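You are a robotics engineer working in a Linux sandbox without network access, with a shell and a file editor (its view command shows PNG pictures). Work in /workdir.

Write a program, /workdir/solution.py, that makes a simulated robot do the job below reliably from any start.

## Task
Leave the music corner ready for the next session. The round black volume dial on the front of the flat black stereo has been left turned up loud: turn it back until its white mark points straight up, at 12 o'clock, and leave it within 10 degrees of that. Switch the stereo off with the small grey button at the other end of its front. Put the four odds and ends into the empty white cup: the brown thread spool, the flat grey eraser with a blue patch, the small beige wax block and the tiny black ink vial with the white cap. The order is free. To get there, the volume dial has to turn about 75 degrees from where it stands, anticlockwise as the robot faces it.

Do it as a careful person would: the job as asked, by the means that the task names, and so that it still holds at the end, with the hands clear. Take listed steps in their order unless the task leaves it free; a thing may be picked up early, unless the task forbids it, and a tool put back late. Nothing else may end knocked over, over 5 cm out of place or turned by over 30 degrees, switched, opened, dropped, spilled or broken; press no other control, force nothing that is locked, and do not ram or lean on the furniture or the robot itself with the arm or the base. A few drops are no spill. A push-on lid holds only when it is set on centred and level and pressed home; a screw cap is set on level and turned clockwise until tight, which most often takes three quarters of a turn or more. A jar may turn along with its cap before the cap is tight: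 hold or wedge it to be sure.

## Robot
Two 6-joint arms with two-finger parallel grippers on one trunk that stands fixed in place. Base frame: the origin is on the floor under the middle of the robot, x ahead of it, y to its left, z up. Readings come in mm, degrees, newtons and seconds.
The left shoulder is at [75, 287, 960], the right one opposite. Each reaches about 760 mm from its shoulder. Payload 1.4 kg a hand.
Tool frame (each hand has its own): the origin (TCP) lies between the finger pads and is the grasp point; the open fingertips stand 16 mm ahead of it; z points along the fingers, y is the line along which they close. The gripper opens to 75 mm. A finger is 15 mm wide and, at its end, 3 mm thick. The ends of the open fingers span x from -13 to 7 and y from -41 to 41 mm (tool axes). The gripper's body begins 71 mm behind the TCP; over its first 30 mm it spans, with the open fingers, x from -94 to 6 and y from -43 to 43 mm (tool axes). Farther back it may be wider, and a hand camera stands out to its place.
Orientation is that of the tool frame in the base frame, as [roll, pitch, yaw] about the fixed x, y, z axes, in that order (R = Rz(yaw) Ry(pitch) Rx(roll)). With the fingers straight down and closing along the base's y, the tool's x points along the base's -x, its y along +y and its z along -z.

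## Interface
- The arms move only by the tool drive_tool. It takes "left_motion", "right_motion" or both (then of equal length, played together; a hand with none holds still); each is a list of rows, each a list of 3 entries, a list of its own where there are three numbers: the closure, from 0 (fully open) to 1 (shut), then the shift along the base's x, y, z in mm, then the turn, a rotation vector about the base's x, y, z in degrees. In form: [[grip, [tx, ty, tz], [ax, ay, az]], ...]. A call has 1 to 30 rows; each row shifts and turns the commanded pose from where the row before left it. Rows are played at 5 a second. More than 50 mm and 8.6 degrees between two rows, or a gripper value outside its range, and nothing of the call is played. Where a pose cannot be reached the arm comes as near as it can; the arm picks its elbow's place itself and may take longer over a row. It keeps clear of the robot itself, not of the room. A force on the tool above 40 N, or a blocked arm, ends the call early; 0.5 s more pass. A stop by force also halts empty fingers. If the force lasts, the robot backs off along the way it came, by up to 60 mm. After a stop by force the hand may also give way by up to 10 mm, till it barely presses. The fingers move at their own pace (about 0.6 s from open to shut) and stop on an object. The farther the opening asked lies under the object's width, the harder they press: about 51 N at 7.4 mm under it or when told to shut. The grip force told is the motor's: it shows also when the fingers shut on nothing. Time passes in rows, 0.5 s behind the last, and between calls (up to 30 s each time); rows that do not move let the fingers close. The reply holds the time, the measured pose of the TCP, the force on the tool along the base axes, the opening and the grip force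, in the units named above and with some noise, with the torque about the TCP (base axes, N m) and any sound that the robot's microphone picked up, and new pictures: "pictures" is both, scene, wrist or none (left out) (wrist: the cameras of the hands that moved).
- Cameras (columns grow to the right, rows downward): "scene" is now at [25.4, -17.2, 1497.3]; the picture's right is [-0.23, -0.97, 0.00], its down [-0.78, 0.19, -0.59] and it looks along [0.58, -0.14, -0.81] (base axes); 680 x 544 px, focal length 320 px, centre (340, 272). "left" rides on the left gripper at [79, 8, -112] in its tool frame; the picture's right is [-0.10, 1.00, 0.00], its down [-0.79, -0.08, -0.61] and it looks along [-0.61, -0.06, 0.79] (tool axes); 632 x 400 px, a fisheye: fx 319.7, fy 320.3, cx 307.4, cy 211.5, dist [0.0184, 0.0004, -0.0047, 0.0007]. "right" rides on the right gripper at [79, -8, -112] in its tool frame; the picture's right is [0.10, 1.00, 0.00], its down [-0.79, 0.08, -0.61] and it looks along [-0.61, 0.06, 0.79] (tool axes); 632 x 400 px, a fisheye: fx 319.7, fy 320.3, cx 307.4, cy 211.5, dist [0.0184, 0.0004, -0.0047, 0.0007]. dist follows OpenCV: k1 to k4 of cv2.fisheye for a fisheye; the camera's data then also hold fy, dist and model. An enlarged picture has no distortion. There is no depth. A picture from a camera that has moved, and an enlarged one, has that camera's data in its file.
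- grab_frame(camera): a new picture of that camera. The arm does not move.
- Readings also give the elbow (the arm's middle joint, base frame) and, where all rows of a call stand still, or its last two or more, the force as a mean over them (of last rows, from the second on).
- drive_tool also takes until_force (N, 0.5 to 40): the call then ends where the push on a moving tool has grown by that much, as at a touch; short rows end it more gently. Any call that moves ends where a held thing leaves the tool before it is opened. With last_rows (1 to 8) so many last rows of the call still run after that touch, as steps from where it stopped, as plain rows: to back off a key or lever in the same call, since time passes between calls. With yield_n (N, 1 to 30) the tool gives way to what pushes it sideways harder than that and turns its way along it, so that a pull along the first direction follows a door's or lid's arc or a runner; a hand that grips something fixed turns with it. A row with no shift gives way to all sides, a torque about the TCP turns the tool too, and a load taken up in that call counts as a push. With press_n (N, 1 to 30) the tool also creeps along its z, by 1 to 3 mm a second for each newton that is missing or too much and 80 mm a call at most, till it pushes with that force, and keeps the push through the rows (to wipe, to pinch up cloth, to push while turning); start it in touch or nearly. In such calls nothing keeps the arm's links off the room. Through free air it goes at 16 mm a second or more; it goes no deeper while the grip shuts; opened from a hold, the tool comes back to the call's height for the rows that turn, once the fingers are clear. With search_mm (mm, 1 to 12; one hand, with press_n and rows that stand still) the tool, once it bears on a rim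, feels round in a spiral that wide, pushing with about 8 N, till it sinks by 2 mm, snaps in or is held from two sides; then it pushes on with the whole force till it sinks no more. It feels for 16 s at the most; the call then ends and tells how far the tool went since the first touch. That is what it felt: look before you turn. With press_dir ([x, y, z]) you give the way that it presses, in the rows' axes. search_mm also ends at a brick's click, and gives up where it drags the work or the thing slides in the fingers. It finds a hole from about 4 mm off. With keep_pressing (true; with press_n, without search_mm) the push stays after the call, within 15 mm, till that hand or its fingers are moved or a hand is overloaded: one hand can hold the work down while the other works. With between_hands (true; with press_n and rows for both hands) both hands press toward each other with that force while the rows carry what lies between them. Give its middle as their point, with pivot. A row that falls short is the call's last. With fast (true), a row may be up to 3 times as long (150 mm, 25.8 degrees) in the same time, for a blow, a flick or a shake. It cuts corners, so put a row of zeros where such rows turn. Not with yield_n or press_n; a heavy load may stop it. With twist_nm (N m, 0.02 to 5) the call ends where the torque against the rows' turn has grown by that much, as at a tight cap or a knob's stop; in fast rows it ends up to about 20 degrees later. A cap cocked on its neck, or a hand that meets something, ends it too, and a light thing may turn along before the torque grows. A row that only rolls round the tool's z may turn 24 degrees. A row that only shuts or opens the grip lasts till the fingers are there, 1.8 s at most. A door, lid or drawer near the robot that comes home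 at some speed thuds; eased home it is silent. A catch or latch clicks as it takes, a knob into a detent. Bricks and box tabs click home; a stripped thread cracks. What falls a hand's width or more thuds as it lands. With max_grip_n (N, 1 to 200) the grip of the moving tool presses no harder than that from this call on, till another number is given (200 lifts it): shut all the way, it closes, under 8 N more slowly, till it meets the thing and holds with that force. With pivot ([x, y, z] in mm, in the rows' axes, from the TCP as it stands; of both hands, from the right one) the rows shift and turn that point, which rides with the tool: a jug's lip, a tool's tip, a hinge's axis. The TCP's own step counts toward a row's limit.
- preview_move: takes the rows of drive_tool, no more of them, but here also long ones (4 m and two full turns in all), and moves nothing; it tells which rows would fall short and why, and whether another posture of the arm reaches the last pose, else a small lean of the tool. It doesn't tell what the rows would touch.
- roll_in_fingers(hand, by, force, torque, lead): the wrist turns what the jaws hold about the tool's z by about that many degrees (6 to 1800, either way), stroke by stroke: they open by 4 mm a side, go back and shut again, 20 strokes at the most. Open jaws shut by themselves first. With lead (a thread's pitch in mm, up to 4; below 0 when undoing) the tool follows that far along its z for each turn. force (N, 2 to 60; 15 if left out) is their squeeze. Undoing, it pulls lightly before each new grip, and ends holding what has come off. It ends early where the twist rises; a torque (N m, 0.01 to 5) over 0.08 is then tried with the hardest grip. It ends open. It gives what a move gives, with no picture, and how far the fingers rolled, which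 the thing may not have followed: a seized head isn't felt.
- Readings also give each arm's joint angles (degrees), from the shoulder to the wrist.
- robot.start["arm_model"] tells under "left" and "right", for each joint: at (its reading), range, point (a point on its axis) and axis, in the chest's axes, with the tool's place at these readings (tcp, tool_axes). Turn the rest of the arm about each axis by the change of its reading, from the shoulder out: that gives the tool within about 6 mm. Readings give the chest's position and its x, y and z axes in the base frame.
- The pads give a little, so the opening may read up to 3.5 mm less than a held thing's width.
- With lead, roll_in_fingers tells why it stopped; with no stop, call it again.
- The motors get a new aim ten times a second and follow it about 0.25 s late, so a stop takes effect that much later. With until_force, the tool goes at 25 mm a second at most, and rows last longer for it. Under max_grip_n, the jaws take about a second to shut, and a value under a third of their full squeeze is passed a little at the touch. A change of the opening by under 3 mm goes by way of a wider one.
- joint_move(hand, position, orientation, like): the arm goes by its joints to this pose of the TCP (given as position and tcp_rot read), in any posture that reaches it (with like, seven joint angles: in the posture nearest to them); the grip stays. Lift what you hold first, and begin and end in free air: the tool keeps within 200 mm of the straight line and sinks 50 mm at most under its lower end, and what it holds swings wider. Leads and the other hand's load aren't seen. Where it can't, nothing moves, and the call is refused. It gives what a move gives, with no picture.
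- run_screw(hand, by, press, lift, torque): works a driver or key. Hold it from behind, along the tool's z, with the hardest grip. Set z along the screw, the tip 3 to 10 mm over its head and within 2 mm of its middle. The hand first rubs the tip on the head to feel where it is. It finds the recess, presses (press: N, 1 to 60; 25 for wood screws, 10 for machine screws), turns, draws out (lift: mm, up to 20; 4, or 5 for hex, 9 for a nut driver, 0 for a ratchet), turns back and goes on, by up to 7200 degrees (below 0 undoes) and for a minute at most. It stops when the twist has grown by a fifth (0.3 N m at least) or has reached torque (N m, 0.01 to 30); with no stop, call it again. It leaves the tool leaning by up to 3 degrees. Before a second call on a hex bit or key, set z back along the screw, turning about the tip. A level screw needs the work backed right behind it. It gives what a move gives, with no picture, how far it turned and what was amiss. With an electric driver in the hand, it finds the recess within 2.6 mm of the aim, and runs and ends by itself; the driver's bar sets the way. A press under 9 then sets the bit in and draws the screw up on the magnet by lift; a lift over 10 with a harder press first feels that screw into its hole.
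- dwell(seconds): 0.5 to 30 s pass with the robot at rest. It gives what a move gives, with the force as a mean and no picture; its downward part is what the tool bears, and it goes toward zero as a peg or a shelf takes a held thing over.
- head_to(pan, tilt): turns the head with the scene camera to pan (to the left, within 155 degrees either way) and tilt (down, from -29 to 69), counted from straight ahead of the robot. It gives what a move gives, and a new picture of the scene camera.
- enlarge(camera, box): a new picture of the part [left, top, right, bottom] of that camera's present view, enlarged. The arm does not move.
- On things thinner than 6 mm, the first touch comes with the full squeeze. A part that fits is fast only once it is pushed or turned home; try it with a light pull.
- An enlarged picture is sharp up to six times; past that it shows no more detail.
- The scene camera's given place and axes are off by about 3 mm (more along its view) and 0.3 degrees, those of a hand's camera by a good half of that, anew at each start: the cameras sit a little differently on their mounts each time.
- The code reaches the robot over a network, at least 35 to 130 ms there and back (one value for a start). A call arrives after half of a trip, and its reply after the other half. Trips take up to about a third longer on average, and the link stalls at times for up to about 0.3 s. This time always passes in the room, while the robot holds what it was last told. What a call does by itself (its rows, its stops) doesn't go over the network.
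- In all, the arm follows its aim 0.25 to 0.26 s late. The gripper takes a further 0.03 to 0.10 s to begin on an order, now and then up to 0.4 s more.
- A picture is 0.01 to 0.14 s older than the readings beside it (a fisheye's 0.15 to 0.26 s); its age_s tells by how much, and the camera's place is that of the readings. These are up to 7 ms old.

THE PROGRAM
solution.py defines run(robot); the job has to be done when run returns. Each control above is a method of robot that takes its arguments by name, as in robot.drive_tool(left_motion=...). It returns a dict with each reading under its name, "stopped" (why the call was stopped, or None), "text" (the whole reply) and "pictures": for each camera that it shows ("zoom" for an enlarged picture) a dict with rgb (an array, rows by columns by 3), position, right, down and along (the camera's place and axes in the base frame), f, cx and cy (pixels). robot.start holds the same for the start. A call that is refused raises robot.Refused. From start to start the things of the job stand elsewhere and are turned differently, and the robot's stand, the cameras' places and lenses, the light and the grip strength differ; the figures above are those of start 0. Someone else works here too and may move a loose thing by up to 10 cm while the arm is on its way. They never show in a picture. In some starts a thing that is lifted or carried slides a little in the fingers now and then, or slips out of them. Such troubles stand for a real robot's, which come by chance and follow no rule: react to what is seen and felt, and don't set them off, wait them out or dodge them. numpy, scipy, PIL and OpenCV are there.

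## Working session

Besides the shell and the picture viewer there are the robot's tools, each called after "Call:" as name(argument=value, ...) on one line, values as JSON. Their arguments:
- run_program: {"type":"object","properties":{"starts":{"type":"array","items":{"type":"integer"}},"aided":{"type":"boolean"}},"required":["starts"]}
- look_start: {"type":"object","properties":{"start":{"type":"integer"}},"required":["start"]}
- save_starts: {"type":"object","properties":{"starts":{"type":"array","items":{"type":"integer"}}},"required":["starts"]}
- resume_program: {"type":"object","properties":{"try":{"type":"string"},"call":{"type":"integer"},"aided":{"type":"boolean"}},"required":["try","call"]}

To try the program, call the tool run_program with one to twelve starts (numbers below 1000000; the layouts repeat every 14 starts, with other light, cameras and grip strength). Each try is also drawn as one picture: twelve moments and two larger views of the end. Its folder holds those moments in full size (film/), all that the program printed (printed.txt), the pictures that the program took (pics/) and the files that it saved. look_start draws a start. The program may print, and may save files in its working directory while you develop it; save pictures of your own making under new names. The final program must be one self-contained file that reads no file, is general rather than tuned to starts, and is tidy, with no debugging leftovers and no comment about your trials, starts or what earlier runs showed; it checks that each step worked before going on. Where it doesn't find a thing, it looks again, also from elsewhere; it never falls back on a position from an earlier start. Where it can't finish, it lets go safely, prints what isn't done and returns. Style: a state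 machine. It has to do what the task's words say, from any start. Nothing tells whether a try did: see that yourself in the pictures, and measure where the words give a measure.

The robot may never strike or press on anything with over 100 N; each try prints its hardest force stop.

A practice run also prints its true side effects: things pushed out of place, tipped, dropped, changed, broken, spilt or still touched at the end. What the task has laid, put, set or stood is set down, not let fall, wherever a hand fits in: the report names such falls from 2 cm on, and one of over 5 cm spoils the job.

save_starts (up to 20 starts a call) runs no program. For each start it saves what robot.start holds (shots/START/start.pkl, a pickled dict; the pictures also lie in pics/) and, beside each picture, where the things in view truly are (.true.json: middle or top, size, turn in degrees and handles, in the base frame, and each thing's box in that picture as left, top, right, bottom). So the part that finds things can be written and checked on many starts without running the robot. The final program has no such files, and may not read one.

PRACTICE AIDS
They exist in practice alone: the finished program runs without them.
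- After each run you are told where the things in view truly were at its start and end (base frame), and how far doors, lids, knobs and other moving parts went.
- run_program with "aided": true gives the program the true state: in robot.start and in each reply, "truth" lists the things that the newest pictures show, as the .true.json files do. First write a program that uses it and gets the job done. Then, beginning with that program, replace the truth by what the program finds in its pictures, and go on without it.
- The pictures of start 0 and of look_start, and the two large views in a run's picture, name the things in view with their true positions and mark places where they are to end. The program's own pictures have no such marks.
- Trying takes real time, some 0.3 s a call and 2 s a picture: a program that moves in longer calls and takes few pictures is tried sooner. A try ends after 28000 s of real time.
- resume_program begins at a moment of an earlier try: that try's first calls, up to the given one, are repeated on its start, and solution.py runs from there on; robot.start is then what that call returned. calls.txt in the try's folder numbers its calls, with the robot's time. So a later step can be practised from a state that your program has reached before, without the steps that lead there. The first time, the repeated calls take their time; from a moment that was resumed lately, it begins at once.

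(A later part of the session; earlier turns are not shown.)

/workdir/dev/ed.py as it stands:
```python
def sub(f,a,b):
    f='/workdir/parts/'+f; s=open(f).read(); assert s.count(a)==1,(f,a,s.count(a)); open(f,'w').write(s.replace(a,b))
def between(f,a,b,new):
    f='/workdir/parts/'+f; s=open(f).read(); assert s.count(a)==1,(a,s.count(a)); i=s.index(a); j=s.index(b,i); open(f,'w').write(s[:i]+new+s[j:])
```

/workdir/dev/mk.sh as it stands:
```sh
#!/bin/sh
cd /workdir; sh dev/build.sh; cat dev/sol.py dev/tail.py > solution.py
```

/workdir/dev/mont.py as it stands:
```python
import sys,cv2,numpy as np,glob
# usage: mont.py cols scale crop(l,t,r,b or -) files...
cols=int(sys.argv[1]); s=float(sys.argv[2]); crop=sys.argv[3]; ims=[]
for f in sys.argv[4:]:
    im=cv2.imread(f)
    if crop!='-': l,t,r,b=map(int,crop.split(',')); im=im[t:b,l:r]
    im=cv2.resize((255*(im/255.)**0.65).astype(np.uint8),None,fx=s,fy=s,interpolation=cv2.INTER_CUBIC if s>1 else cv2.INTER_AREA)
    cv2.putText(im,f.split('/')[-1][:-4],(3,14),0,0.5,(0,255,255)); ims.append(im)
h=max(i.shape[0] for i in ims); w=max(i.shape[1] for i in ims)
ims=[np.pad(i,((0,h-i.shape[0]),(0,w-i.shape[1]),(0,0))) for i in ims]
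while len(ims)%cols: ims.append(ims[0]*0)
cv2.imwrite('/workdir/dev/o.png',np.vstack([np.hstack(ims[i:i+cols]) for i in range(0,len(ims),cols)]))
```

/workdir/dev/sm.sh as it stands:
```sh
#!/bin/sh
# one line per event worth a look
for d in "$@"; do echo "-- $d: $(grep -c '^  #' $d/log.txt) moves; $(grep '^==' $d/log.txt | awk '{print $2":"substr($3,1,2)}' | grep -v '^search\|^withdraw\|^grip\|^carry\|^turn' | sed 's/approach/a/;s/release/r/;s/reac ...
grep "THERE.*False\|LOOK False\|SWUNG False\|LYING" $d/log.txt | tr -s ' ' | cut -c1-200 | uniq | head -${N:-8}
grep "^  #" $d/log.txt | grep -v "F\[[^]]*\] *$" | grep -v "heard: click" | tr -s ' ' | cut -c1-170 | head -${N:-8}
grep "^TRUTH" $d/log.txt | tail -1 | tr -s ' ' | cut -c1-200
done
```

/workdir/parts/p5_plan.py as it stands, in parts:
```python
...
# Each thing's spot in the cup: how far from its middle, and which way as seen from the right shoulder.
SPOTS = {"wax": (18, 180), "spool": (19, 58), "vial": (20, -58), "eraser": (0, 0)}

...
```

```bash
cd /workdir/dev; python3 - <<'E'
from ed import *
sub('p5_plan.py','"eraser": (0, 0)}','"eraser": (7, 0)}')
E
sh mk.sh; sed -i 's/THERE.\*False/GONE\\|THERE.*False/' sm.sh
python3 pl4.py 6 | tr -s ' '
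```

```text
 6 |war[-1 27 0]g33>[25 25 0]r18@-155f24|SHIFT[14. -23.]|spr[-12 52 0]g16>[58 45 0]r14@65f22|vir[7 27 0]g20>[-37 35 12]r17@-43f36|err[68 35 0]g32>[22 34 0]r3@-82f47|SHIFT[0. 31.]|dir[0 56 29]g15|bul[-89 67 66]g18 22s
```

Call:
run_program(starts=[106,112,113,115,118,121,123,125], aided=true)

```text
start 106: the program ran to its end; ended at 390 s after 294 calls; force stops 0; side effects: none; picture: runs/016_start106/film.png
truly, at the start (base frame, mm): thread spool middle [566.0, 42.0, 778.0], turned -45.0 degrees; mixing cup middle [580.0, -72.0, 796.0], turned -110.0 degrees; eraser middle [713.0, -175.0, 766.0], turned 0.0 degrees; wax block middle [461.0, -157.0, 783.0], turned -49.0 degrees; ink vial middle [509.0, -198.0, 777.0], turned -45.0 degrees; volume dial middle [705.0, -83.0, 786.0], turned to 75.0 degrees (shut -120.0, open 120.0); craft foam sheet middle [389.0, -233.0, 761.0]; vial cap middle [509.0, -198.0, 793.0], turned -45.0 degrees; craft foam sheet middle [269.0, -354.0, 761.0]; blank pulpboard coaster middle [484.0, -385.0, 761.0], turned -40.0 degrees; ink pad middle [403.0, -460.0, 767.0], turned -45.0 degrees; rubber stamp middle [354.0, -516.0, 799.0], turned -35.0 degrees
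truly, at the end (base frame, mm): thread spool middle [595.0, -48.0, 782.0], turned -15.0 degrees; mixing cup middle [591.0, -58.0, 796.0], turned -108.0 degrees; eraser middle [600.0, -54.0, 807.0], turned 24.0 degrees; wax block middle [574.0, -67.0, 787.0], turned -56.0 degrees; ink vial middle [610.0, -69.0, 781.0], turned -83.0 degrees; volume dial middle [705.0, -83.0, 786.0], turned to 2.6 degrees (shut -120.0, open 120.0); stereo power button middle [714.0, 262.0, 786.0], slid to -0.0 (shut 0.0, open 4.0); craft foam sheet middle [269.0, -354.0, 761.0]; rubber stamp middle [354.0, -516.0, 799.0], turned -35.0 degrees; craft foam sheet middle [389.0, -233.0, 761.0]; ink pad middle [403.0, -460.0, 767.0], turned -45.0 degrees; baren middle [39.0, -491.0, 790.0], turned -45.0 degrees; blank pulpboard coaster middle [484.0, -385.0, 761.0], turned -40.0 degrees; paper sheet middle [231.0, -624.0, 760.0]; paint bottle middle [570.0, -557.0, 1091.0], turned -26.0 degrees; bottle cap middle [622.0, -515.0, 1019.0], turned -17.0 degrees
truly, parts that move: volume dial turns from -120 (shut) to 120 (open) degrees: 75 at the start, 0.1 to 75 on the way, 2.6 at the end; stereo power button slides from 0 (shut) to 4 (open) mm: -0 at the start, -0 to 3.1 on the way, -0 at the end; left hutch drawer slides from 0 (shut) to 130 (open) mm: 0 at the start, 0 to 0 on the way, 0 at the end
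The music corner is ready.

start 112: the program ran to its end; ended at 436 s after 341 calls; force stops 0; side effects: none; picture: runs/016_start112/film.png
truly, at the start (base frame, mm): thread spool middle [566.0, -28.0, 778.0], turned -45.0 degrees; mixing cup middle [556.0, -196.0, 796.0], turned -57.0 degrees; eraser middle [671.0, -189.0, 766.0], turned 1.0 degrees; wax block middle [491.0, -116.0, 783.0], turned -34.0 degrees; ink vial middle [509.0, -268.0, 777.0], turned -45.0 degrees; volume dial middle [706.0, -153.0, 786.0], turned to 75.0 degrees (shut -120.0, open 120.0); stereo power button middle [714.0, 192.0, 786.0], slid to -0.0 (shut 0.0, open 4.0); craft foam sheet middle [389.0, -304.0, 761.0]; vial cap middle [509.0, -269.0, 793.0], turned -45.0 degrees; craft foam sheet middle [269.0, -424.0, 761.0]; blank pulpboard coaster middle [485.0, -456.0, 761.0], turned -40.0 degrees; ink pad middle [403.0, -530.0, 767.0], turned -45.0 degrees
truly, at the end (base frame, mm): thread spool middle [574.0, -195.0, 782.0], turned -30.0 degrees; mixing cup middle [565.0, -207.0, 796.0], turned -58.0 degrees; eraser middle [571.0, -208.0, 812.0], turned -72.0 degrees; wax block middle [544.0, -215.0, 787.0], turned -8.0 degrees; ink vial middle [576.0, -219.0, 781.0], turned -114.0 degrees; volume dial middle [706.0, -153.0, 786.0], turned to 2.4 degrees (shut -120.0, open 120.0); stereo power button middle [714.0, 192.0, 786.0], slid to -0.0 (shut 0.0, open 4.0); craft foam sheet middle [269.0, -424.0, 761.0]; craft foam sheet middle [389.0, -304.0, 761.0]; ink pad middle [403.0, -530.0, 767.0], turned -45.0 degrees; rubber stamp middle [354.0, -587.0, 799.0], turned -35.0 degrees; blank pulpboard coaster middle [485.0, -456.0, 761.0], turned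 -40.0 degrees; baren middle [39.0, -562.0, 790.0], turned -45.0 degrees; paper sheet middle [232.0, -695.0, 760.0]; paint bottle middle [570.0, -628.0, 1091.0], turned -26.0 degrees; paint bottle middle [622.0, -585.0, 945.0], turned -17.0 degrees
truly, parts that move: volume dial turns from -120 (shut) to 120 (open) degrees: 75 at the start, 2.4 to 75 on the way, 2.4 at the end; stereo power button slides from 0 (shut) to 4 (open) mm: -0 at the start, -0 to 2.1 on the way, -0 at the end; left hutch drawer slides from 0 (shut) to 130 (open) mm: 0 at the start, 0 to 0 on the way, 0 at the end
The music corner is ready.

start 113: the program ran to its end; ended at 857 s after 483 calls; force stops 0; side effects: none; picture: runs/016_start113/film.png
truly, at the start (base frame, mm): thread spool middle [530.0, 7.0, 778.0], turned -45.0 degrees; mixing cup middle [419.0, -93.0, 796.0], turned -135.0 degrees; eraser middle [640.0, -203.0, 766.0], turned 166.0 degrees; wax block middle [445.0, 4.0, 783.0], turned -66.0 degrees; ink vial middle [474.0, -233.0, 777.0], turned -45.0 degrees; volume dial middle [670.0, -118.0, 786.0], turned to 75.0 degrees (shut -120.0, open 120.0); stereo power button middle [679.0, 227.0, 786.0], slid to -0.0 (shut 0.0, open 4.0); craft foam sheet middle [354.0, -269.0, 761.0]; vial cap middle [474.0, -233.0, 793.0], turned -45.0 degrees; craft foam sheet middle [233.0, -389.0, 761.0]; blank pulpboard coaster middle [449.0, -421.0, 761.0], turned -40.0 degrees; ink pad middle [368.0, -495.0, 767.0], turned -45.0 degrees
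truly, at the end (base frame, mm): thread spool middle [530.0, 7.0, 778.0], turned -45.0 degrees; mixing cup middle [419.0, -93.0, 796.0], turned -135.0 degrees; eraser middle [640.0, -203.0, 766.0], turned 166.0 degrees; wax block middle [445.0, 4.0, 783.0], turned -66.0 degrees; ink vial middle [474.0, -233.0, 777.0], turned -45.0 degrees; volume dial middle [670.0, -118.0, 786.0], turned to 1.6 degrees (shut -120.0, open 120.0); stereo power button middle [679.0, 227.0, 786.0], slid to -0.0 (shut 0.0, open 4.0); craft foam sheet middle [233.0, -389.0, 761.0]; craft foam sheet middle [354.0, -269.0, 761.0]; ink pad middle [368.0, -495.0, 767.0], turned -45.0 degrees; rubber stamp middle [318.0, -551.0, 799.0], turned -35.0 degrees; blank pulpboard coaster middle [449.0, -421.0, 761.0], turned -40.0 degrees; vial cap middle [474.0, -233.0, 793.0], turned -45.0 degrees; baren middle [4.0, -527.0, 790.0], turned -45.0 degrees; paper sheet middle [196.0, -660.0, 760.0]; paint bottle middle [535.0, -592.0, 1091.0], turned -26.0 degrees
truly, parts that move: volume dial turns from -120 (shut) to 120 (open) degrees: 75 at the start, 1.6 to 75.6 on the way, 1.6 at the end; stereo power button slides from 0 (shut) to 4 (open) mm: -0 at the start, -0 to 2.2 on the way, -0 at the end; left hutch drawer slides from 0 (shut) to 130 (open) mm: 0 at the start, 0 to 0 on the way, 0 at the end
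Not done: the wax is not in the cup; the spool is not in the cup; the vial is not in the cup; the eraser is not in the cup.

start 115: the program ran to its end; ended at 368 s after 273 calls; force stops 0; side effects: none; picture: runs/016_start115/film.png
truly, at the start (base frame, mm): thread spool middle [601.0, 7.0, 778.0], turned -45.0 degrees; mixing cup middle [535.0, -34.0, 796.0], turned -41.0 degrees; eraser middle [667.0, -166.0, 766.0], turned -54.0 degrees; wax block middle [521.0, -129.0, 783.0], turned -41.0 degrees; volume dial middle [741.0, -118.0, 786.0], turned to 75.0 degrees (shut -120.0, open 120.0); craft foam sheet middle [424.0, -269.0, 761.0]; craft foam sheet middle [304.0, -389.0, 761.0]
truly, at the end (base frame, mm): thread spool middle [554.0, -27.0, 777.0], turned -156.0 degrees; mixing cup middle [535.0, -34.0, 796.0], turned -42.0 degrees; eraser middle [534.0, -25.0, 807.0], turned 7.0 degrees; wax block middle [512.0, -42.0, 788.0], turned -77.0 degrees; ink vial middle [540.0, -43.0, 800.0], turned -81.0 degrees; volume dial middle [741.0, -118.0, 786.0], turned to 1.0 degrees (shut -120.0, open 120.0); stereo power button middle [750.0, 227.0, 786.0], slid to -0.0 (shut 0.0, open 4.0); craft foam sheet middle [304.0, -389.0, 761.0]; craft foam sheet middle [424.0, -269.0, 761.0]; rubber stamp middle [389.0, -552.0, 799.0], turned -35.0 degrees; baren middle [74.0, -527.0, 790.0], turned -45.0 degrees; ink pad middle [438.0, -495.0, 767.0], turned -45.0 degrees; blank pulpboard coaster middle [520.0, -421.0, 761.0], turned -40.0 degrees; paper sheet middle [267.0, -660.0, 760.0]; paint bottle middle [606.0, -593.0, 1091.0], turned -26.0 degrees; vial cap middle [531.0, -44.0, 814.0], turned -81.0 degrees
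truly, parts that move: volume dial turns from -120 (shut) to 120 (open) degrees: 75 at the start, 1 to 75.1 on the way, 1 at the end; stereo power button slides from 0 (shut) to 4 (open) mm: -0 at the start, -0 to 3.2 on the way, -0 at the end; left hutch drawer slides from 0 (shut) to 130 (open) mm: 0 at the start, 0 to 0 on the way, 0 at the end
The music corner is ready.

start 118: the program ran to its end; ended at 382 s after 286 calls; force stops 0; side effects: none; picture: runs/016_start118/film.png
truly, at the start (base frame, mm): thread spool middle [601.0, 7.0, 778.0], turned -45.0 degrees; mixing cup middle [557.0, -63.0, 796.0], turned -148.0 degrees; eraser middle [587.0, -280.0, 766.0], turned 162.0 degrees; wax block middle [508.0, -168.0, 783.0], turned 86.0 degrees; ink vial middle [545.0, -233.0, 777.0], turned -45.0 degrees; volume dial middle [741.0, -118.0, 786.0], turned to 75.0 degrees (shut -120.0, open 120.0); craft foam sheet middle [424.0, -269.0, 761.0]; craft foam sheet middle [304.0, -389.0, 761.0]; vial cap middle [545.0, -233.0, 793.0], turned -45.0 degrees; blank pulpboard coaster middle [520.0, -421.0, 761.0], turned -40.0 degrees; ink pad middle [439.0, -495.0, 767.0], turned -45.0 degrees; rubber stamp middle [389.0, -551.0, 799.0], turned -35.0 degrees
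truly, at the end (base frame, mm): thread spool middle [561.0, -66.0, 782.0], turned 53.0 degrees; mixing cup middle [556.0, -77.0, 796.0], turned -146.0 degrees; eraser middle [561.0, -78.0, 807.0], turned 177.0 degrees; wax block middle [534.0, -89.0, 788.0], turned 123.0 degrees; ink vial middle [573.0, -90.0, 781.0], turned -85.0 degrees; volume dial middle [741.0, -118.0, 786.0], turned to 1.5 degrees (shut -120.0, open 120.0); stereo power button middle [750.0, 227.0, 786.0], slid to -0.0 (shut 0.0, open 4.0); craft foam sheet middle [304.0, -389.0, 761.0]; craft foam sheet middle [424.0, -269.0, 761.0]; baren middle [74.0, -527.0, 790.0], turned -45.0 degrees; rubber stamp middle [389.0, -551.0, 799.0], turned -35.0 degrees; ink pad middle [439.0, -495.0, 767.0], turned -45.0 degrees; blank pulpboard coaster middle [520.0, -421.0, 761.0], turned -40.0 degrees; paper sheet middle [267.0, -660.0, 760.0]
truly, parts that move: volume dial turns from -120 (shut) to 120 (open) degrees: 75 at the start, -14.3 to 75.3 on the way, 1.5 at the end; stereo power button slides from 0 (shut) to 4 (open) mm: -0 at the start, -0 to 2.6 on the way, -0 at the end; left hutch drawer slides from 0 (shut) to 130 (open) mm: 0 at the start, 0 to 0 on the way, 0 at the end
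The music corner is ready.

start 121: the program ran to its end; ended at 365 s after 285 calls; force stops 0; side effects: none; picture: runs/016_start121/film.png
truly, at the start (base frame, mm): thread spool middle [530.0, 7.0, 778.0], turned -45.0 degrees; mixing cup middle [525.0, -148.0, 796.0], turned 144.0 degrees; eraser middle [634.0, -306.0, 766.0], turned -160.0 degrees; wax block middle [441.0, -61.0, 783.0], turned 14.0 degrees; ink vial middle [474.0, -233.0, 777.0], turned -45.0 degrees; volume dial middle [670.0, -118.0, 786.0], turned to 75.0 degrees (shut -120.0, open 120.0); stereo power button middle [679.0, 227.0, 786.0], slid to -0.0 (shut 0.0, open 4.0); craft foam sheet middle [354.0, -269.0, 761.0]; vial cap middle [474.0, -233.0, 793.0], turned -45.0 degrees; craft foam sheet middle [233.0, -389.0, 761.0]; blank pulpboard coaster middle [449.0, -421.0, 761.0], turned -40.0 degrees; ink pad middle [368.0, -495.0, 767.0], turned -45.0 degrees
truly, at the end (base frame, mm): thread spool middle [504.0, -152.0, 782.0], turned -16.0 degrees; mixing cup middle [515.0, -170.0, 796.0], turned 144.0 degrees; eraser middle [524.0, -163.0, 784.0], turned -25.0 degrees; wax block middle [491.0, -178.0, 787.0], turned 20.0 degrees; ink vial middle [520.0, -179.0, 775.0], turned -122.0 degrees; volume dial middle [670.0, -118.0, 786.0], turned to 1.9 degrees (shut -120.0, open 120.0); stereo power button middle [679.0, 227.0, 786.0], slid to -0.0 (shut 0.0, open 4.0); craft foam sheet middle [233.0, -389.0, 761.0]; craft foam sheet middle [354.0, -269.0, 761.0]; ink pad middle [368.0, -495.0, 767.0], turned -45.0 degrees; rubber stamp middle [318.0, -551.0, 799.0], turned -35.0 degrees; blank pulpboard coaster middle [449.0, -421.0, 761.0], turned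 -40.0 degrees; baren middle [4.0, -527.0, 790.0], turned -45.0 degrees; paper sheet middle [196.0, -660.0, 760.0]; vial cap middle [535.0, -187.0, 774.0], turned -122.0 degrees; paint bottle middle [535.0, -592.0, 1091.0], turned -26.0 degrees
truly, parts that move: volume dial turns from -120 (shut) to 120 (open) degrees: 75 at the start, 1.9 to 75 on the way, 1.9 at the end; stereo power button slides from 0 (shut) to 4 (open) mm: -0 at the start, -0 to 2.5 on the way, -0 at the end; left hutch drawer slides from 0 (shut) to 130 (open) mm: 0 at the start, 0 to 0 on the way, 0 at the end
The music corner is ready.

start 123: the program ran to its end; ended at 368 s after 293 calls; force stops 0; side effects: none; picture: runs/016_start123/film.png
truly, at the start (base frame, mm): thread spool middle [566.0, -28.0, 778.0], turned -45.0 degrees; mixing cup middle [495.0, -95.0, 796.0], turned -82.0 degrees; eraser middle [634.0, -202.0, 766.0], turned 113.0 degrees; wax block middle [445.0, -182.0, 783.0], turned 84.0 degrees; ink vial middle [509.0, -269.0, 777.0], turned -45.0 degrees; volume dial middle [705.0, -153.0, 786.0], turned to 75.0 degrees (shut -120.0, open 120.0); stereo power button middle [714.0, 192.0, 786.0], slid to -0.0 (shut 0.0, open 4.0); craft foam sheet middle [389.0, -304.0, 761.0]; vial cap middle [509.0, -269.0, 793.0], turned -45.0 degrees; craft foam sheet middle [269.0, -424.0, 761.0]; blank pulpboard coaster middle [484.0, -456.0, 761.0], turned -40.0 degrees; ink pad middle [403.0, -530.0, 767.0], turned -45.0 degrees; rubber stamp middle [354.0, -587.0, 799.0], turned -35.0 degrees
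truly, at the end (base frame, mm): thread spool middle [499.0, -71.0, 782.0], turned -39.0 degrees; mixing cup middle [498.0, -94.0, 796.0], turned -82.0 degrees; eraser middle [509.0, -87.0, 805.0], turned 102.0 degrees; wax block middle [478.0, -103.0, 787.0], turned 109.0 degrees; ink vial middle [513.0, -106.0, 781.0], turned -79.0 degrees; volume dial middle [705.0, -153.0, 786.0], turned to 2.2 degrees (shut -120.0, open 120.0); stereo power button middle [714.0, 192.0, 786.0], slid to -0.0 (shut 0.0, open 4.0); craft foam sheet middle [269.0, -424.0, 761.0]; craft foam sheet middle [389.0, -304.0, 761.0]; ink pad middle [403.0, -530.0, 767.0], turned -45.0 degrees; rubber stamp middle [354.0, -587.0, 799.0], turned -35.0 degrees; blank pulpboard coaster middle [484.0, -456.0, 761.0], turned -40.0 degrees; baren middle [39.0, -562.0, 790.0], turned -45.0 degrees; vial cap middle [513.0, -106.0, 797.0], turned -79.0 degrees; paper sheet middle [231.0, -695.0, 760.0]; paint bottle middle [570.0, -628.0, 1091.0], turned -26.0 degrees
truly, parts that move: volume dial turns from -120 (shut) to 120 (open) degrees: 75 at the start, 2.2 to 75 on the way, 2.2 at the end; stereo power button slides from 0 (shut) to 4 (open) mm: -0 at the start, -0 to 2.7 on the way, -0 at the end; left hutch drawer slides from 0 (shut) to 130 (open) mm: 0 at the start, 0 to 0 on the way, 0 at the end
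The music corner is ready.

start 125: the program ran to its end; ended at 366 s after 281 calls; force stops 0; side effects: none; picture: runs/016_start125/film.png
truly, at the start (base frame, mm): thread spool middle [530.0, 7.0, 778.0], turned -45.0 degrees; mixing cup middle [513.0, -145.0, 796.0], turned -177.0 degrees; eraser middle [555.0, -248.0, 766.0], turned 102.0 degrees; wax block middle [408.0, -109.0, 783.0], turned 165.0 degrees; ink vial middle [474.0, -233.0, 777.0], turned -45.0 degrees; volume dial middle [670.0, -118.0, 786.0], turned to 75.0 degrees (shut -120.0, open 120.0); craft foam sheet middle [354.0, -269.0, 761.0]; vial cap middle [474.0, -233.0, 793.0], turned -45.0 degrees; craft foam sheet middle [233.0, -389.0, 761.0]; blank pulpboard coaster middle [449.0, -421.0, 761.0], turned -40.0 degrees; ink pad middle [368.0, -495.0, 767.0], turned -45.0 degrees
truly, at the end (base frame, mm): thread spool middle [517.0, -158.0, 782.0], turned -31.0 degrees; mixing cup middle [512.0, -170.0, 796.0], turned -173.0 degrees; eraser middle [525.0, -170.0, 809.0], turned 105.0 degrees; wax block middle [493.0, -177.0, 787.0], turned -160.0 degrees; ink vial middle [521.0, -184.0, 781.0], turned -97.0 degrees; volume dial middle [670.0, -118.0, 786.0], turned to 1.5 degrees (shut -120.0, open 120.0); stereo power button middle [679.0, 227.0, 786.0], slid to -0.0 (shut 0.0, open 4.0); craft foam sheet middle [233.0, -389.0, 761.0]; craft foam sheet middle [354.0, -269.0, 761.0]; ink pad middle [368.0, -495.0, 767.0], turned -45.0 degrees; rubber stamp middle [318.0, -551.0, 799.0], turned -35.0 degrees; blank pulpboard coaster middle [449.0, -421.0, 761.0], turned -40.0 degrees; baren middle [4.0, -527.0, 790.0], turned -45.0 degrees; vial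 cap middle [521.0, -184.0, 797.0], turned -97.0 degrees; paper sheet middle [196.0, -660.0, 760.0]; paint bottle middle [535.0, -592.0, 1091.0], turned -26.0 degrees
truly, parts that move: volume dial turns from -120 (shut) to 120 (open) degrees: 75 at the start, 1.5 to 75 on the way, 1.5 at the end; stereo power button slides from 0 (shut) to 4 (open) mm: -0 at the start, -0 to 2.6 on the way, -0 at the end; left hutch drawer slides from 0 (shut) to 130 (open) mm: 0 at the start, 0 to 0 on the way, 0 at the end
The music corner is ready.
```

```bash
cd /workdir; sh dev/sm.sh runs/016_*
```

```text
-- runs/016_start106: 192 moves; a:wa r:wa a:sp r:sp a:vi r:vi a:er r:er refind_cup:er r:er refind_cup:er r:er SH:di d:di p:bu finish:bu 
LOOK False [-0.5 -0.6 -1. ] [-4.3 6.9 6.6]
TRUTH cup(T[591 -58 796]) wax(T[574 -67 787]) spool(T[595 -48 782]) vial(T[610 -69 781]) eraser(T[600 -54 807] t3) dial(T[705 -83 786] now 2.6)
-- runs/016_start112: 220 moves; a:wa r:wa a:sp a:sp r:sp a:vi r:vi SH:er a:er a:er r:er SH:di d:di d:di p:bu finish:bu 
THERE spool False 0.42 [1.5 3. ] GONE (T[566 -28 778])
THERE spool False 0.43 [1.8 2. ] (T[566 -28 778])
THERE spool False 0.41 [0.5 1.5] (T[566 -28 778])
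LOOK False [1.5 3. 0.2] [ 1.8 -4.6 -2.4]
TRUTH cup(T[ 565 -207 796]) wax(T[ 544 -215 787]) spool(T[ 574 -195 782]) vial(T[ 576 -219 781]) eraser(T[ 571 -208 812] t20) dial(T[ 706 -153 786] now 2.4)
-- runs/016_start113: 222 moves; postpone:wa postpone:sp postpone:vi postpone:er d:di d:di p:bu postpone:wa postpone:sp postpone:vi postpone:er postpone:wa postpone:sp postpone:vi postpone:er postpone:wa postpone:sp postpone:vi postpone:er finish:er 
LOOK False [ 0.7 0.6 -2.7] [-6.6 3. 2.7]
TRUTH cup(T[419 -93 796]) wax(T[445 4 783]) spool(T[530 7 778]) vial(T[ 474 -233 777]) eraser(T[ 640 -203 766]) dial(T[ 670 -118 786] now 1.6)
-- runs/016_start115: 176 moves; a:wa r:wa a:sp refind_cup:sp r:sp a:vi r:vi a:er r:er refind_cup:er r:er refind_cup:er r:er d:di p:bu finish:bu 
THERE cup False 0.45 [-57.8 -26. ] GONE (T[534 -35 796])
THERE cup False 0.47 [-59.5 -24. ] (T[534 -35 796])
LOOK False [-1.3 -2. 5.2] [-5.8 0.8 5. ]
THERE cup False 0.40 [-62. -26.2] (T[534 -35 796])
LOOK False [-1.2 -1.9 2.2] [-8.6 0.6 11.2]
 #60 l n12 g1.00 d[ 1.8 -0.1 135.6] -> [609.5 6.9 889.3] w24.8 G16.5 F[-4. 2.2 2. ] left hand out of reach, approached as far as the arm can: row 10 (row 10: the arm is s
TRUTH cup(T[535 -34 796]) wax(T[512 -42 788] t1) spool(T[554 -27 777] t90) vial(T[540 -43 800] t31) eraser(T[534 -25 807] t74) dial(T[ 741 -118 786] now 1.0)
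-- runs/016_start118: 187 moves; a:wa r:wa SH:sp a:sp r:sp a:vi r:vi a:er r:er d:di d:di p:bu finish:bu 
LOOK False [ 1.7 0.9 -5.4] [ 3.6 -8.1 -7.5]
LOOK False [2.3 1.3 4.3] [ 3.5 2.2 -8.6]
TRUTH cup(T[556 -77 796]) wax(T[534 -89 788]) spool(T[561 -66 782]) vial(T[573 -90 781]) eraser(T[561 -78 807] t3) dial(T[ 741 -118 786] now 1.5)
-- runs/016_start121: 186 moves; a:wa r:wa a:sp r:sp a:vi r:vi a:er r:er SH:di d:di d:di p:bu finish:bu 
LOOK False [-0.6 -1.3 -3.5] [-2.4 4.2 4.8]
TRUTH cup(T[ 515 -170 796]) wax(T[ 491 -178 787]) spool(T[ 504 -152 782]) vial(T[ 520 -179 775] t91) eraser(T[ 524 -163 784] t40) dial(T[ 670 -118 786] now 1.9)
-- runs/016_start123: 190 moves; a:wa r:wa a:sp r:sp a:vi r:vi a:er r:er refind_cup:er r:er refind_cup:er r:er d:di d:di p:bu finish:bu 
LOOK False [ 1.4 -0.6 -0.6] [-1.9 7.8 -4.9]
TRUTH cup(T[498 -94 796]) wax(T[ 478 -103 787]) spool(T[499 -71 782]) vial(T[ 513 -106 781]) eraser(T[509 -87 805] t49) dial(T[ 705 -153 786] now 2.2)
-- runs/016_start125: 182 moves; a:wa r:wa a:sp r:sp a:vi r:vi a:er r:er SH:di d:di d:di p:bu finish:bu 
LOOK False [-0. -0. 1.9] [ 2.9 -4. 0.3]
TRUTH cup(T[ 512 -170 796]) wax(T[ 493 -177 787]) spool(T[ 517 -158 782]) vial(T[ 521 -184 781]) eraser(T[ 525 -170 809] t24) dial(T[ 670 -118 786] now 1.5)
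```

```bash
cd /workdir; grep "^SURVEY" runs/016_start113/log.txt | head -2 | tr -s ' '; grep "^LOOK" runs/016_start113/log.txt | head -5| tr -s ' '; ls runs/016_start113/pics | grep png | head -14 | tr '\n' ' '; cd runs/016_start113/pics; python3 /workdir/dev/mont.py 3 0.7 - 004_zoom.png 006_zoom.png $(ls *right.png | sed -n 2,4p) $(ls *left.png | sed -n 2,3p) ../../016_start112/pics/$(ls ../../016_start112/pics | grep right.png | sed -n 7p) ../../016_start115/pics/$(ls ../../016_start115/pics | grep left.png | sed -n 5p)
```

```text
SURVEY stereo[677. 54.]0.62 dial[ 664. -115.]0.50 spool[528. 9.]0.91 vial[ 470. -231.]0.73 eraser[ 635. -200.]0.87 angle 72.7 []
SURVEY stereo[678. 51.]0.61 dial[ 664. -116.]0.50 spool[528. 9.]0.92 vial[ 470. -230.]0.75 eraser[ 635. -200.]0.87 angle 71.8 []
LOOK True [-1.6 0.1 6. ] [-8.3 0.4 -0.4]
LOOK True [-2.6 -0.6 6.3] [-7.5 2.2 -1.6]
LOOK True [-1.7 0.4 5.6] [-8.6 -6.2 -2.3]
LOOK True [-1.7 -0.6 -3. ] [-3.8 -0.8 3.8]
LOOK True [-2.1 -0.7 -2.9] [-5.9 -0.7 -0.8]
000_left.png 000_right.png 000_scene.png 003_scene.png 004_zoom.png 005_zoom.png 006_zoom.png 010_right.png 015_right.png 020_right.png 025_left.png 030_left.png 033_scene.png 034_zoom.png 
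```

View /workdir/dev/o.png

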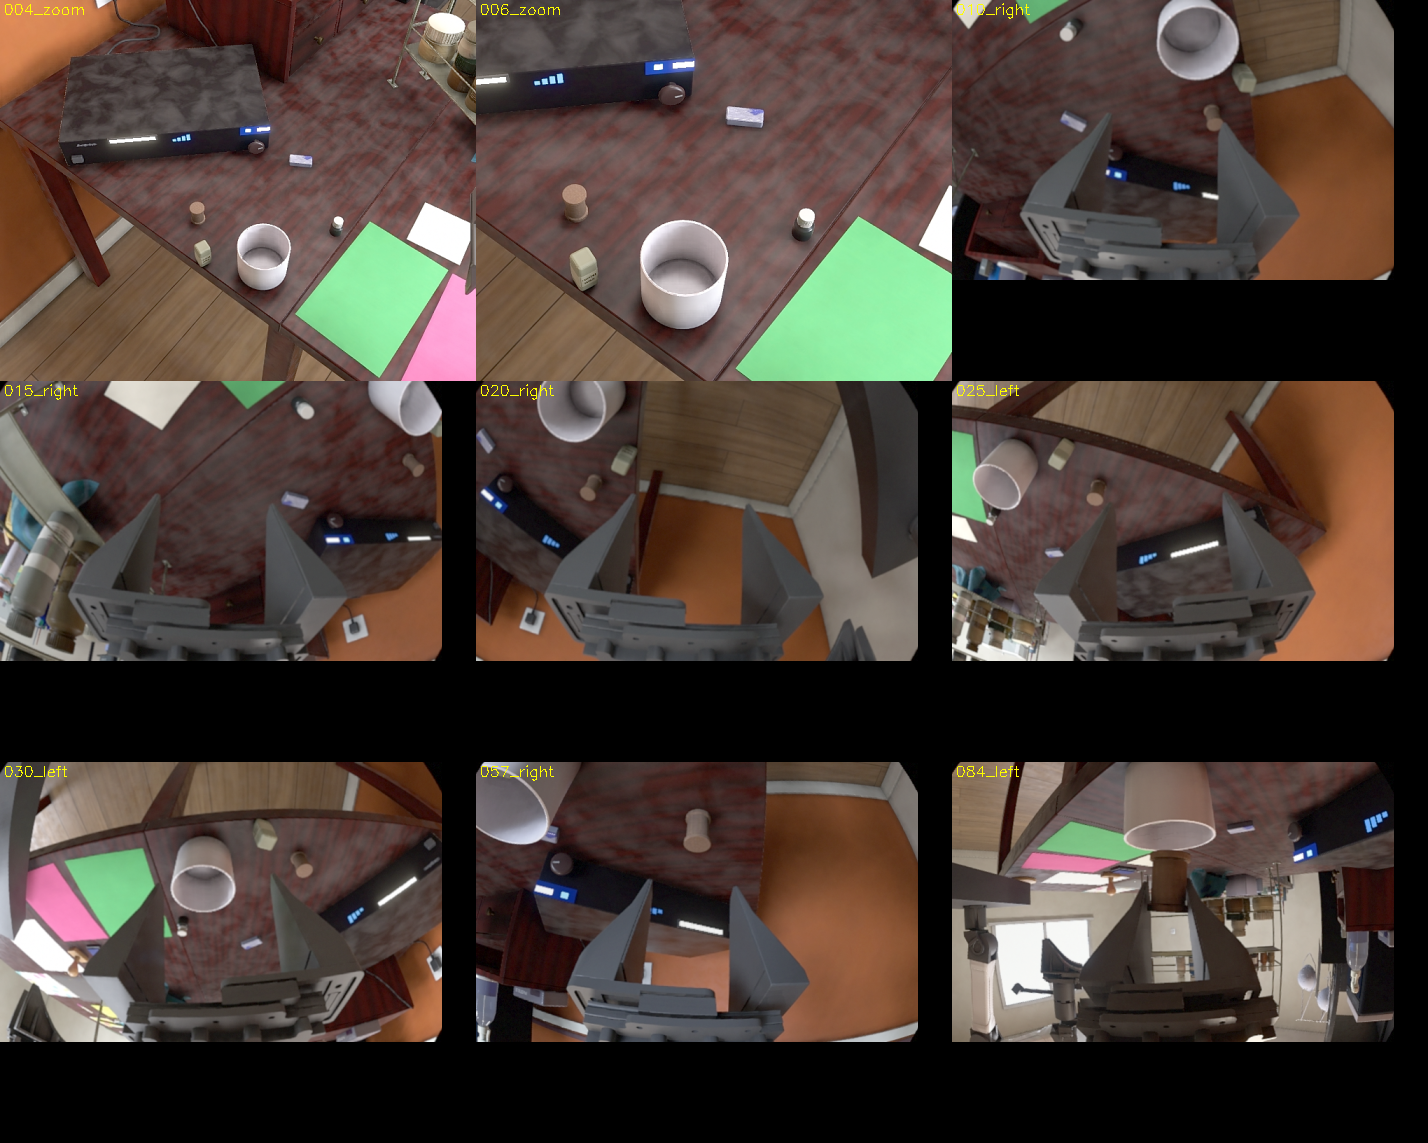

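```bash
cd /workdir; ls; ls dev parts runs; wc -l parts/*; cat parts/p3_desk.py
```

```text
dev
parts
pics
runs
shots
solution.py
start0
dev:
__pycache__
al.py
al2.py
build.sh
c1.py
c2.py
c3.py
c4.py
c5.py
c6.py
c7.py
cols.pkl
d1.py
d2.py
d3.py
e_common.py
e_dial.py
e_dial2.py
e_dial3.py
e_dial4.py
ed.py
geo.py
h1.py
harness.py
k.py
k1.py
lg.sh
lib.py
mk.sh
mont.py
o.png
o2.png
pl.py
pl2.py
pl3.py
pl4.py
pl5.py
sm.sh
sol.py
t1.py
t10.py
t11.py
t12.py
t2.py
t3.py
t4.py
t5.py
t6.py
t7.py
t8.py
t9.py
tail.py
truecam.py
v1.py
v2.py
v3.py
v4.py
v5.py
views.pkl

parts:
p1_base.py
p2_vision.py
p3_desk.py
p4_arm.py
p5_plan.py
p6_job.py

runs:
002_start1
003_start0
004_start0
005_start0
005_start10
005_start15
006_start1
007_start30
007_start31
007_start32
007_start33
007_start34
007_start35
007_start36
007_start37
007_start39
007_start40
007_start41
007_start52
008_start1
008_start4
009_start1
010_start1
011_start1
012_start2
013_start1
013_start4
014_start0
014_start3
014_start7
015_start101
015_start102
015_start103
015_start104
015_start106
015_start107
015_start108
015_start110
016_start106
016_start112
016_start113
016_start115
016_start118
016_start121
016_start123
016_start125
  138 parts/p1_base.py
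  252 parts/p2_vision.py
  109 parts/p3_desk.py
  201 parts/p4_arm.py
  177 parts/p5_plan.py
  395 parts/p6_job.py
 1272 total
class DeskMap:
    """The desk seen from above: its extent, and its grain, by which a hand camera's true place is found."""
    CELL = 1.5

    def __init__(self, view):
        x0, x1, y0, y1 = WORK_AREA
        xs, ys = np.arange(x0, x1, self.CELL), np.arange(y0, y1, self.CELL)
        self.places = grid(xs, ys, [DESK]).reshape(len(xs), len(ys), 3)
        self.grain = np.zeros((len(xs), len(ys), 2), np.float32)
        wood = view.sample(view.colour("desk"), self.places)
        wood = (cv2.blur(wood, (9, 9)) > 0.6).astype(np.uint8)
        wood = cv2.morphologyEx(wood, cv2.MORPH_OPEN, cv2.getStructuringElement(cv2.MORPH_ELLIPSE, (45, 45)))
        self.top = np.zeros_like(wood)
        if wood.any():
            cv2.fillConvexPoly(self.top, cv2.convexHull(cv2.findNonZero(wood)), 1)

    def learn(self, view, things):
        grain, usable = self._grain(view, visible(view, things), True)
        self.grain[usable] = grain[usable]

    def holds(self, points):
        """Whether the desk lies under these points."""
        cell = np.round((points[..., :2] - self.places[0, 0, :2]) / self.CELL).astype(int)
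        inside = np.clip(cell, 0, np.array(self.top.shape) - 1)
        return (self.top[inside[..., 0], inside[..., 1]] > 0) & (cell == inside).all(-1)

    def backdrop(self, view):
        """Mask of the pixels that have the desk behind them."""
        pixels = np.dstack(np.indices(view.clear.shape)[::-1])
        return self.holds(view.hit(pixels, DESK * Z)) & (view.rays(pixels)[..., 2] < -0.05)

    def _grain(self, view, known, usable):
        """The picture laid flat on the desk, with only its fine and faint pattern left."""
        logs = np.log(view.sample(cv2.GaussianBlur(view.rgb, (0, 0), 0.8), self.places) + 6)
        bands = np.dstack([logs[..., 0], logs[..., 1:].mean(-1)])
        usable = usable & (view.sample(known, self.places) > 0.99)

        def smooth(image, sigma):
            weight = usable.astype(np.float32)
            return cv2.GaussianBlur(image * weight[..., None], (0, 0), sigma) / (
                cv2.GaussianBlur(weight, (0, 0), sigma)[..., None] + 1e-4)

        strong = np.abs(smooth(bands, 0.8) - smooth(bands, 4)).max(-1) > 0.26
        usable &= cv2.dilate(strong.astype(np.uint8), np.ones((5, 5), np.uint8)) == 0
        fine = smooth(bands, 0.8) - smooth(bands, 4)
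        fine /= np.sqrt(smooth(fine ** 2, 10)) + 0.01
        return np.clip(fine, -2.5, 2.5) * usable[..., None], usable

    def _matches(self, view, things, reach, most=110):
        """Rays of the camera, in its own axes, and the places on the desk whose grain they show."""
        towards = self.places - view.pos
        near = (self.top > 0) & (norm(towards) < 420) & (unit(towards)[..., 2] < -0.22)
        grain, usable = self._grain(view, visible(view, things), near)
        half = 11
        edge = half + reach
        cover = cv2.blur(usable.astype(np.float32), (2 * half + 1,) * 2)
        cells = np.argwhere(cover[edge:-edge:6, edge:-edge:6] > 0.7) * 6 + edge
        seen, true = [], []
        for i, j in np.random.default_rng(0).permutation(cells)[:most]:
            match = sum(cv2.matchTemplate(self.grain[i - edge:i + edge + 1, j - edge:j + edge + 1, k],
                                          grain[i - half:i + half + 1, j - half:j + half + 1, k],
                                          cv2.TM_CCOEFF_NORMED) for k in (0, 1)) / 2
            a, b = np.unravel_index(match.argmax(), match.shape)
            if match[a, b] > 0.4 and 0 < min(a, b) and max(a, b) < 2 * reach:
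                peak = [(lo - hi) / (2 * (lo - 2 * mid + hi) - 1e-9)
                        for lo, mid, hi in (match[a - 1:a + 2, b], match[a, b - 1:b + 2])]
                seen.append(self.places[i, j])
                true.append(self.places[i, j, :2] + (np.array([a, b]) - reach + peak) * self.CELL)
        return unit(np.reshape(seen, (-1, 3)) - view.pos) @ view.rot, np.array(true)

    def locate(self, view, tcp, things):
        """Moves the view to its true place. Gives that turn about the TCP and that shift, or None."""
        pos, rot = view.pos, view.rot
        prior = np.diag(1 / np.array([3.0, 3.0, 3.0, 6.0, 6.0, 6.0]) ** 2)
        rng, error = np.random.default_rng(0), np.zeros(6)

        def camera(e):
            return tcp + e[3:] + turn(e[:3]) @ (pos - tcp), turn(e[:3]) @ rot

        def misses(e):
            at, axes = camera(e)
            down = rays @ axes.T
            return (at + down * (DESK - at[2]) / down[:, 2:])[:, :2] - true

        for reach, slack in ((22, 4.0), (6, 2.0), (3, 1.4)):
            rays, true = self._matches(view, things, reach)
            if len(rays) < 10:
                break
            miss = misses(error)
            slope = np.stack([(misses(error + 0.01 * axis) - miss) / 0.01 for axis in np.eye(6)], -1)
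            trios = rng.integers(len(rays), size=(500, 3))
            rows, right = slope[trios].reshape(-1, 6, 6), miss[trios].reshape(-1, 6, 1)
            steps = -np.linalg.solve(rows.mT @ rows + prior, rows.mT @ right + (prior @ error)[:, None])[..., 0]
            left = norm(miss + np.einsum("nij,kj->kni", slope, steps))
            error = error + steps[np.exp(-0.5 * (left / slack) ** 2).sum(1).argmax()]
            for _ in range(6):
                miss = misses(error)
                weighted = (slope / (1 + (2 * norm(miss) / slack) ** 2)[:, None, None] ** 2).reshape(-1, 6)
                error = error - np.linalg.solve(weighted.T @ slope.reshape(-1, 6) + prior,
                                                weighted.T @ miss.ravel() + prior @ error)
            view.pos, view.rot = camera(error)
        else:
            agree = (norm(misses(error)) < slack).sum()
            if agree >= max(12, 0.5 * len(rays)) and norm(error[:3]) < 13 and norm(error[3:]) < 25:
                return turn(error[:3]), error[3:]
        view.pos, view.rot = pos, rot
        return None
```

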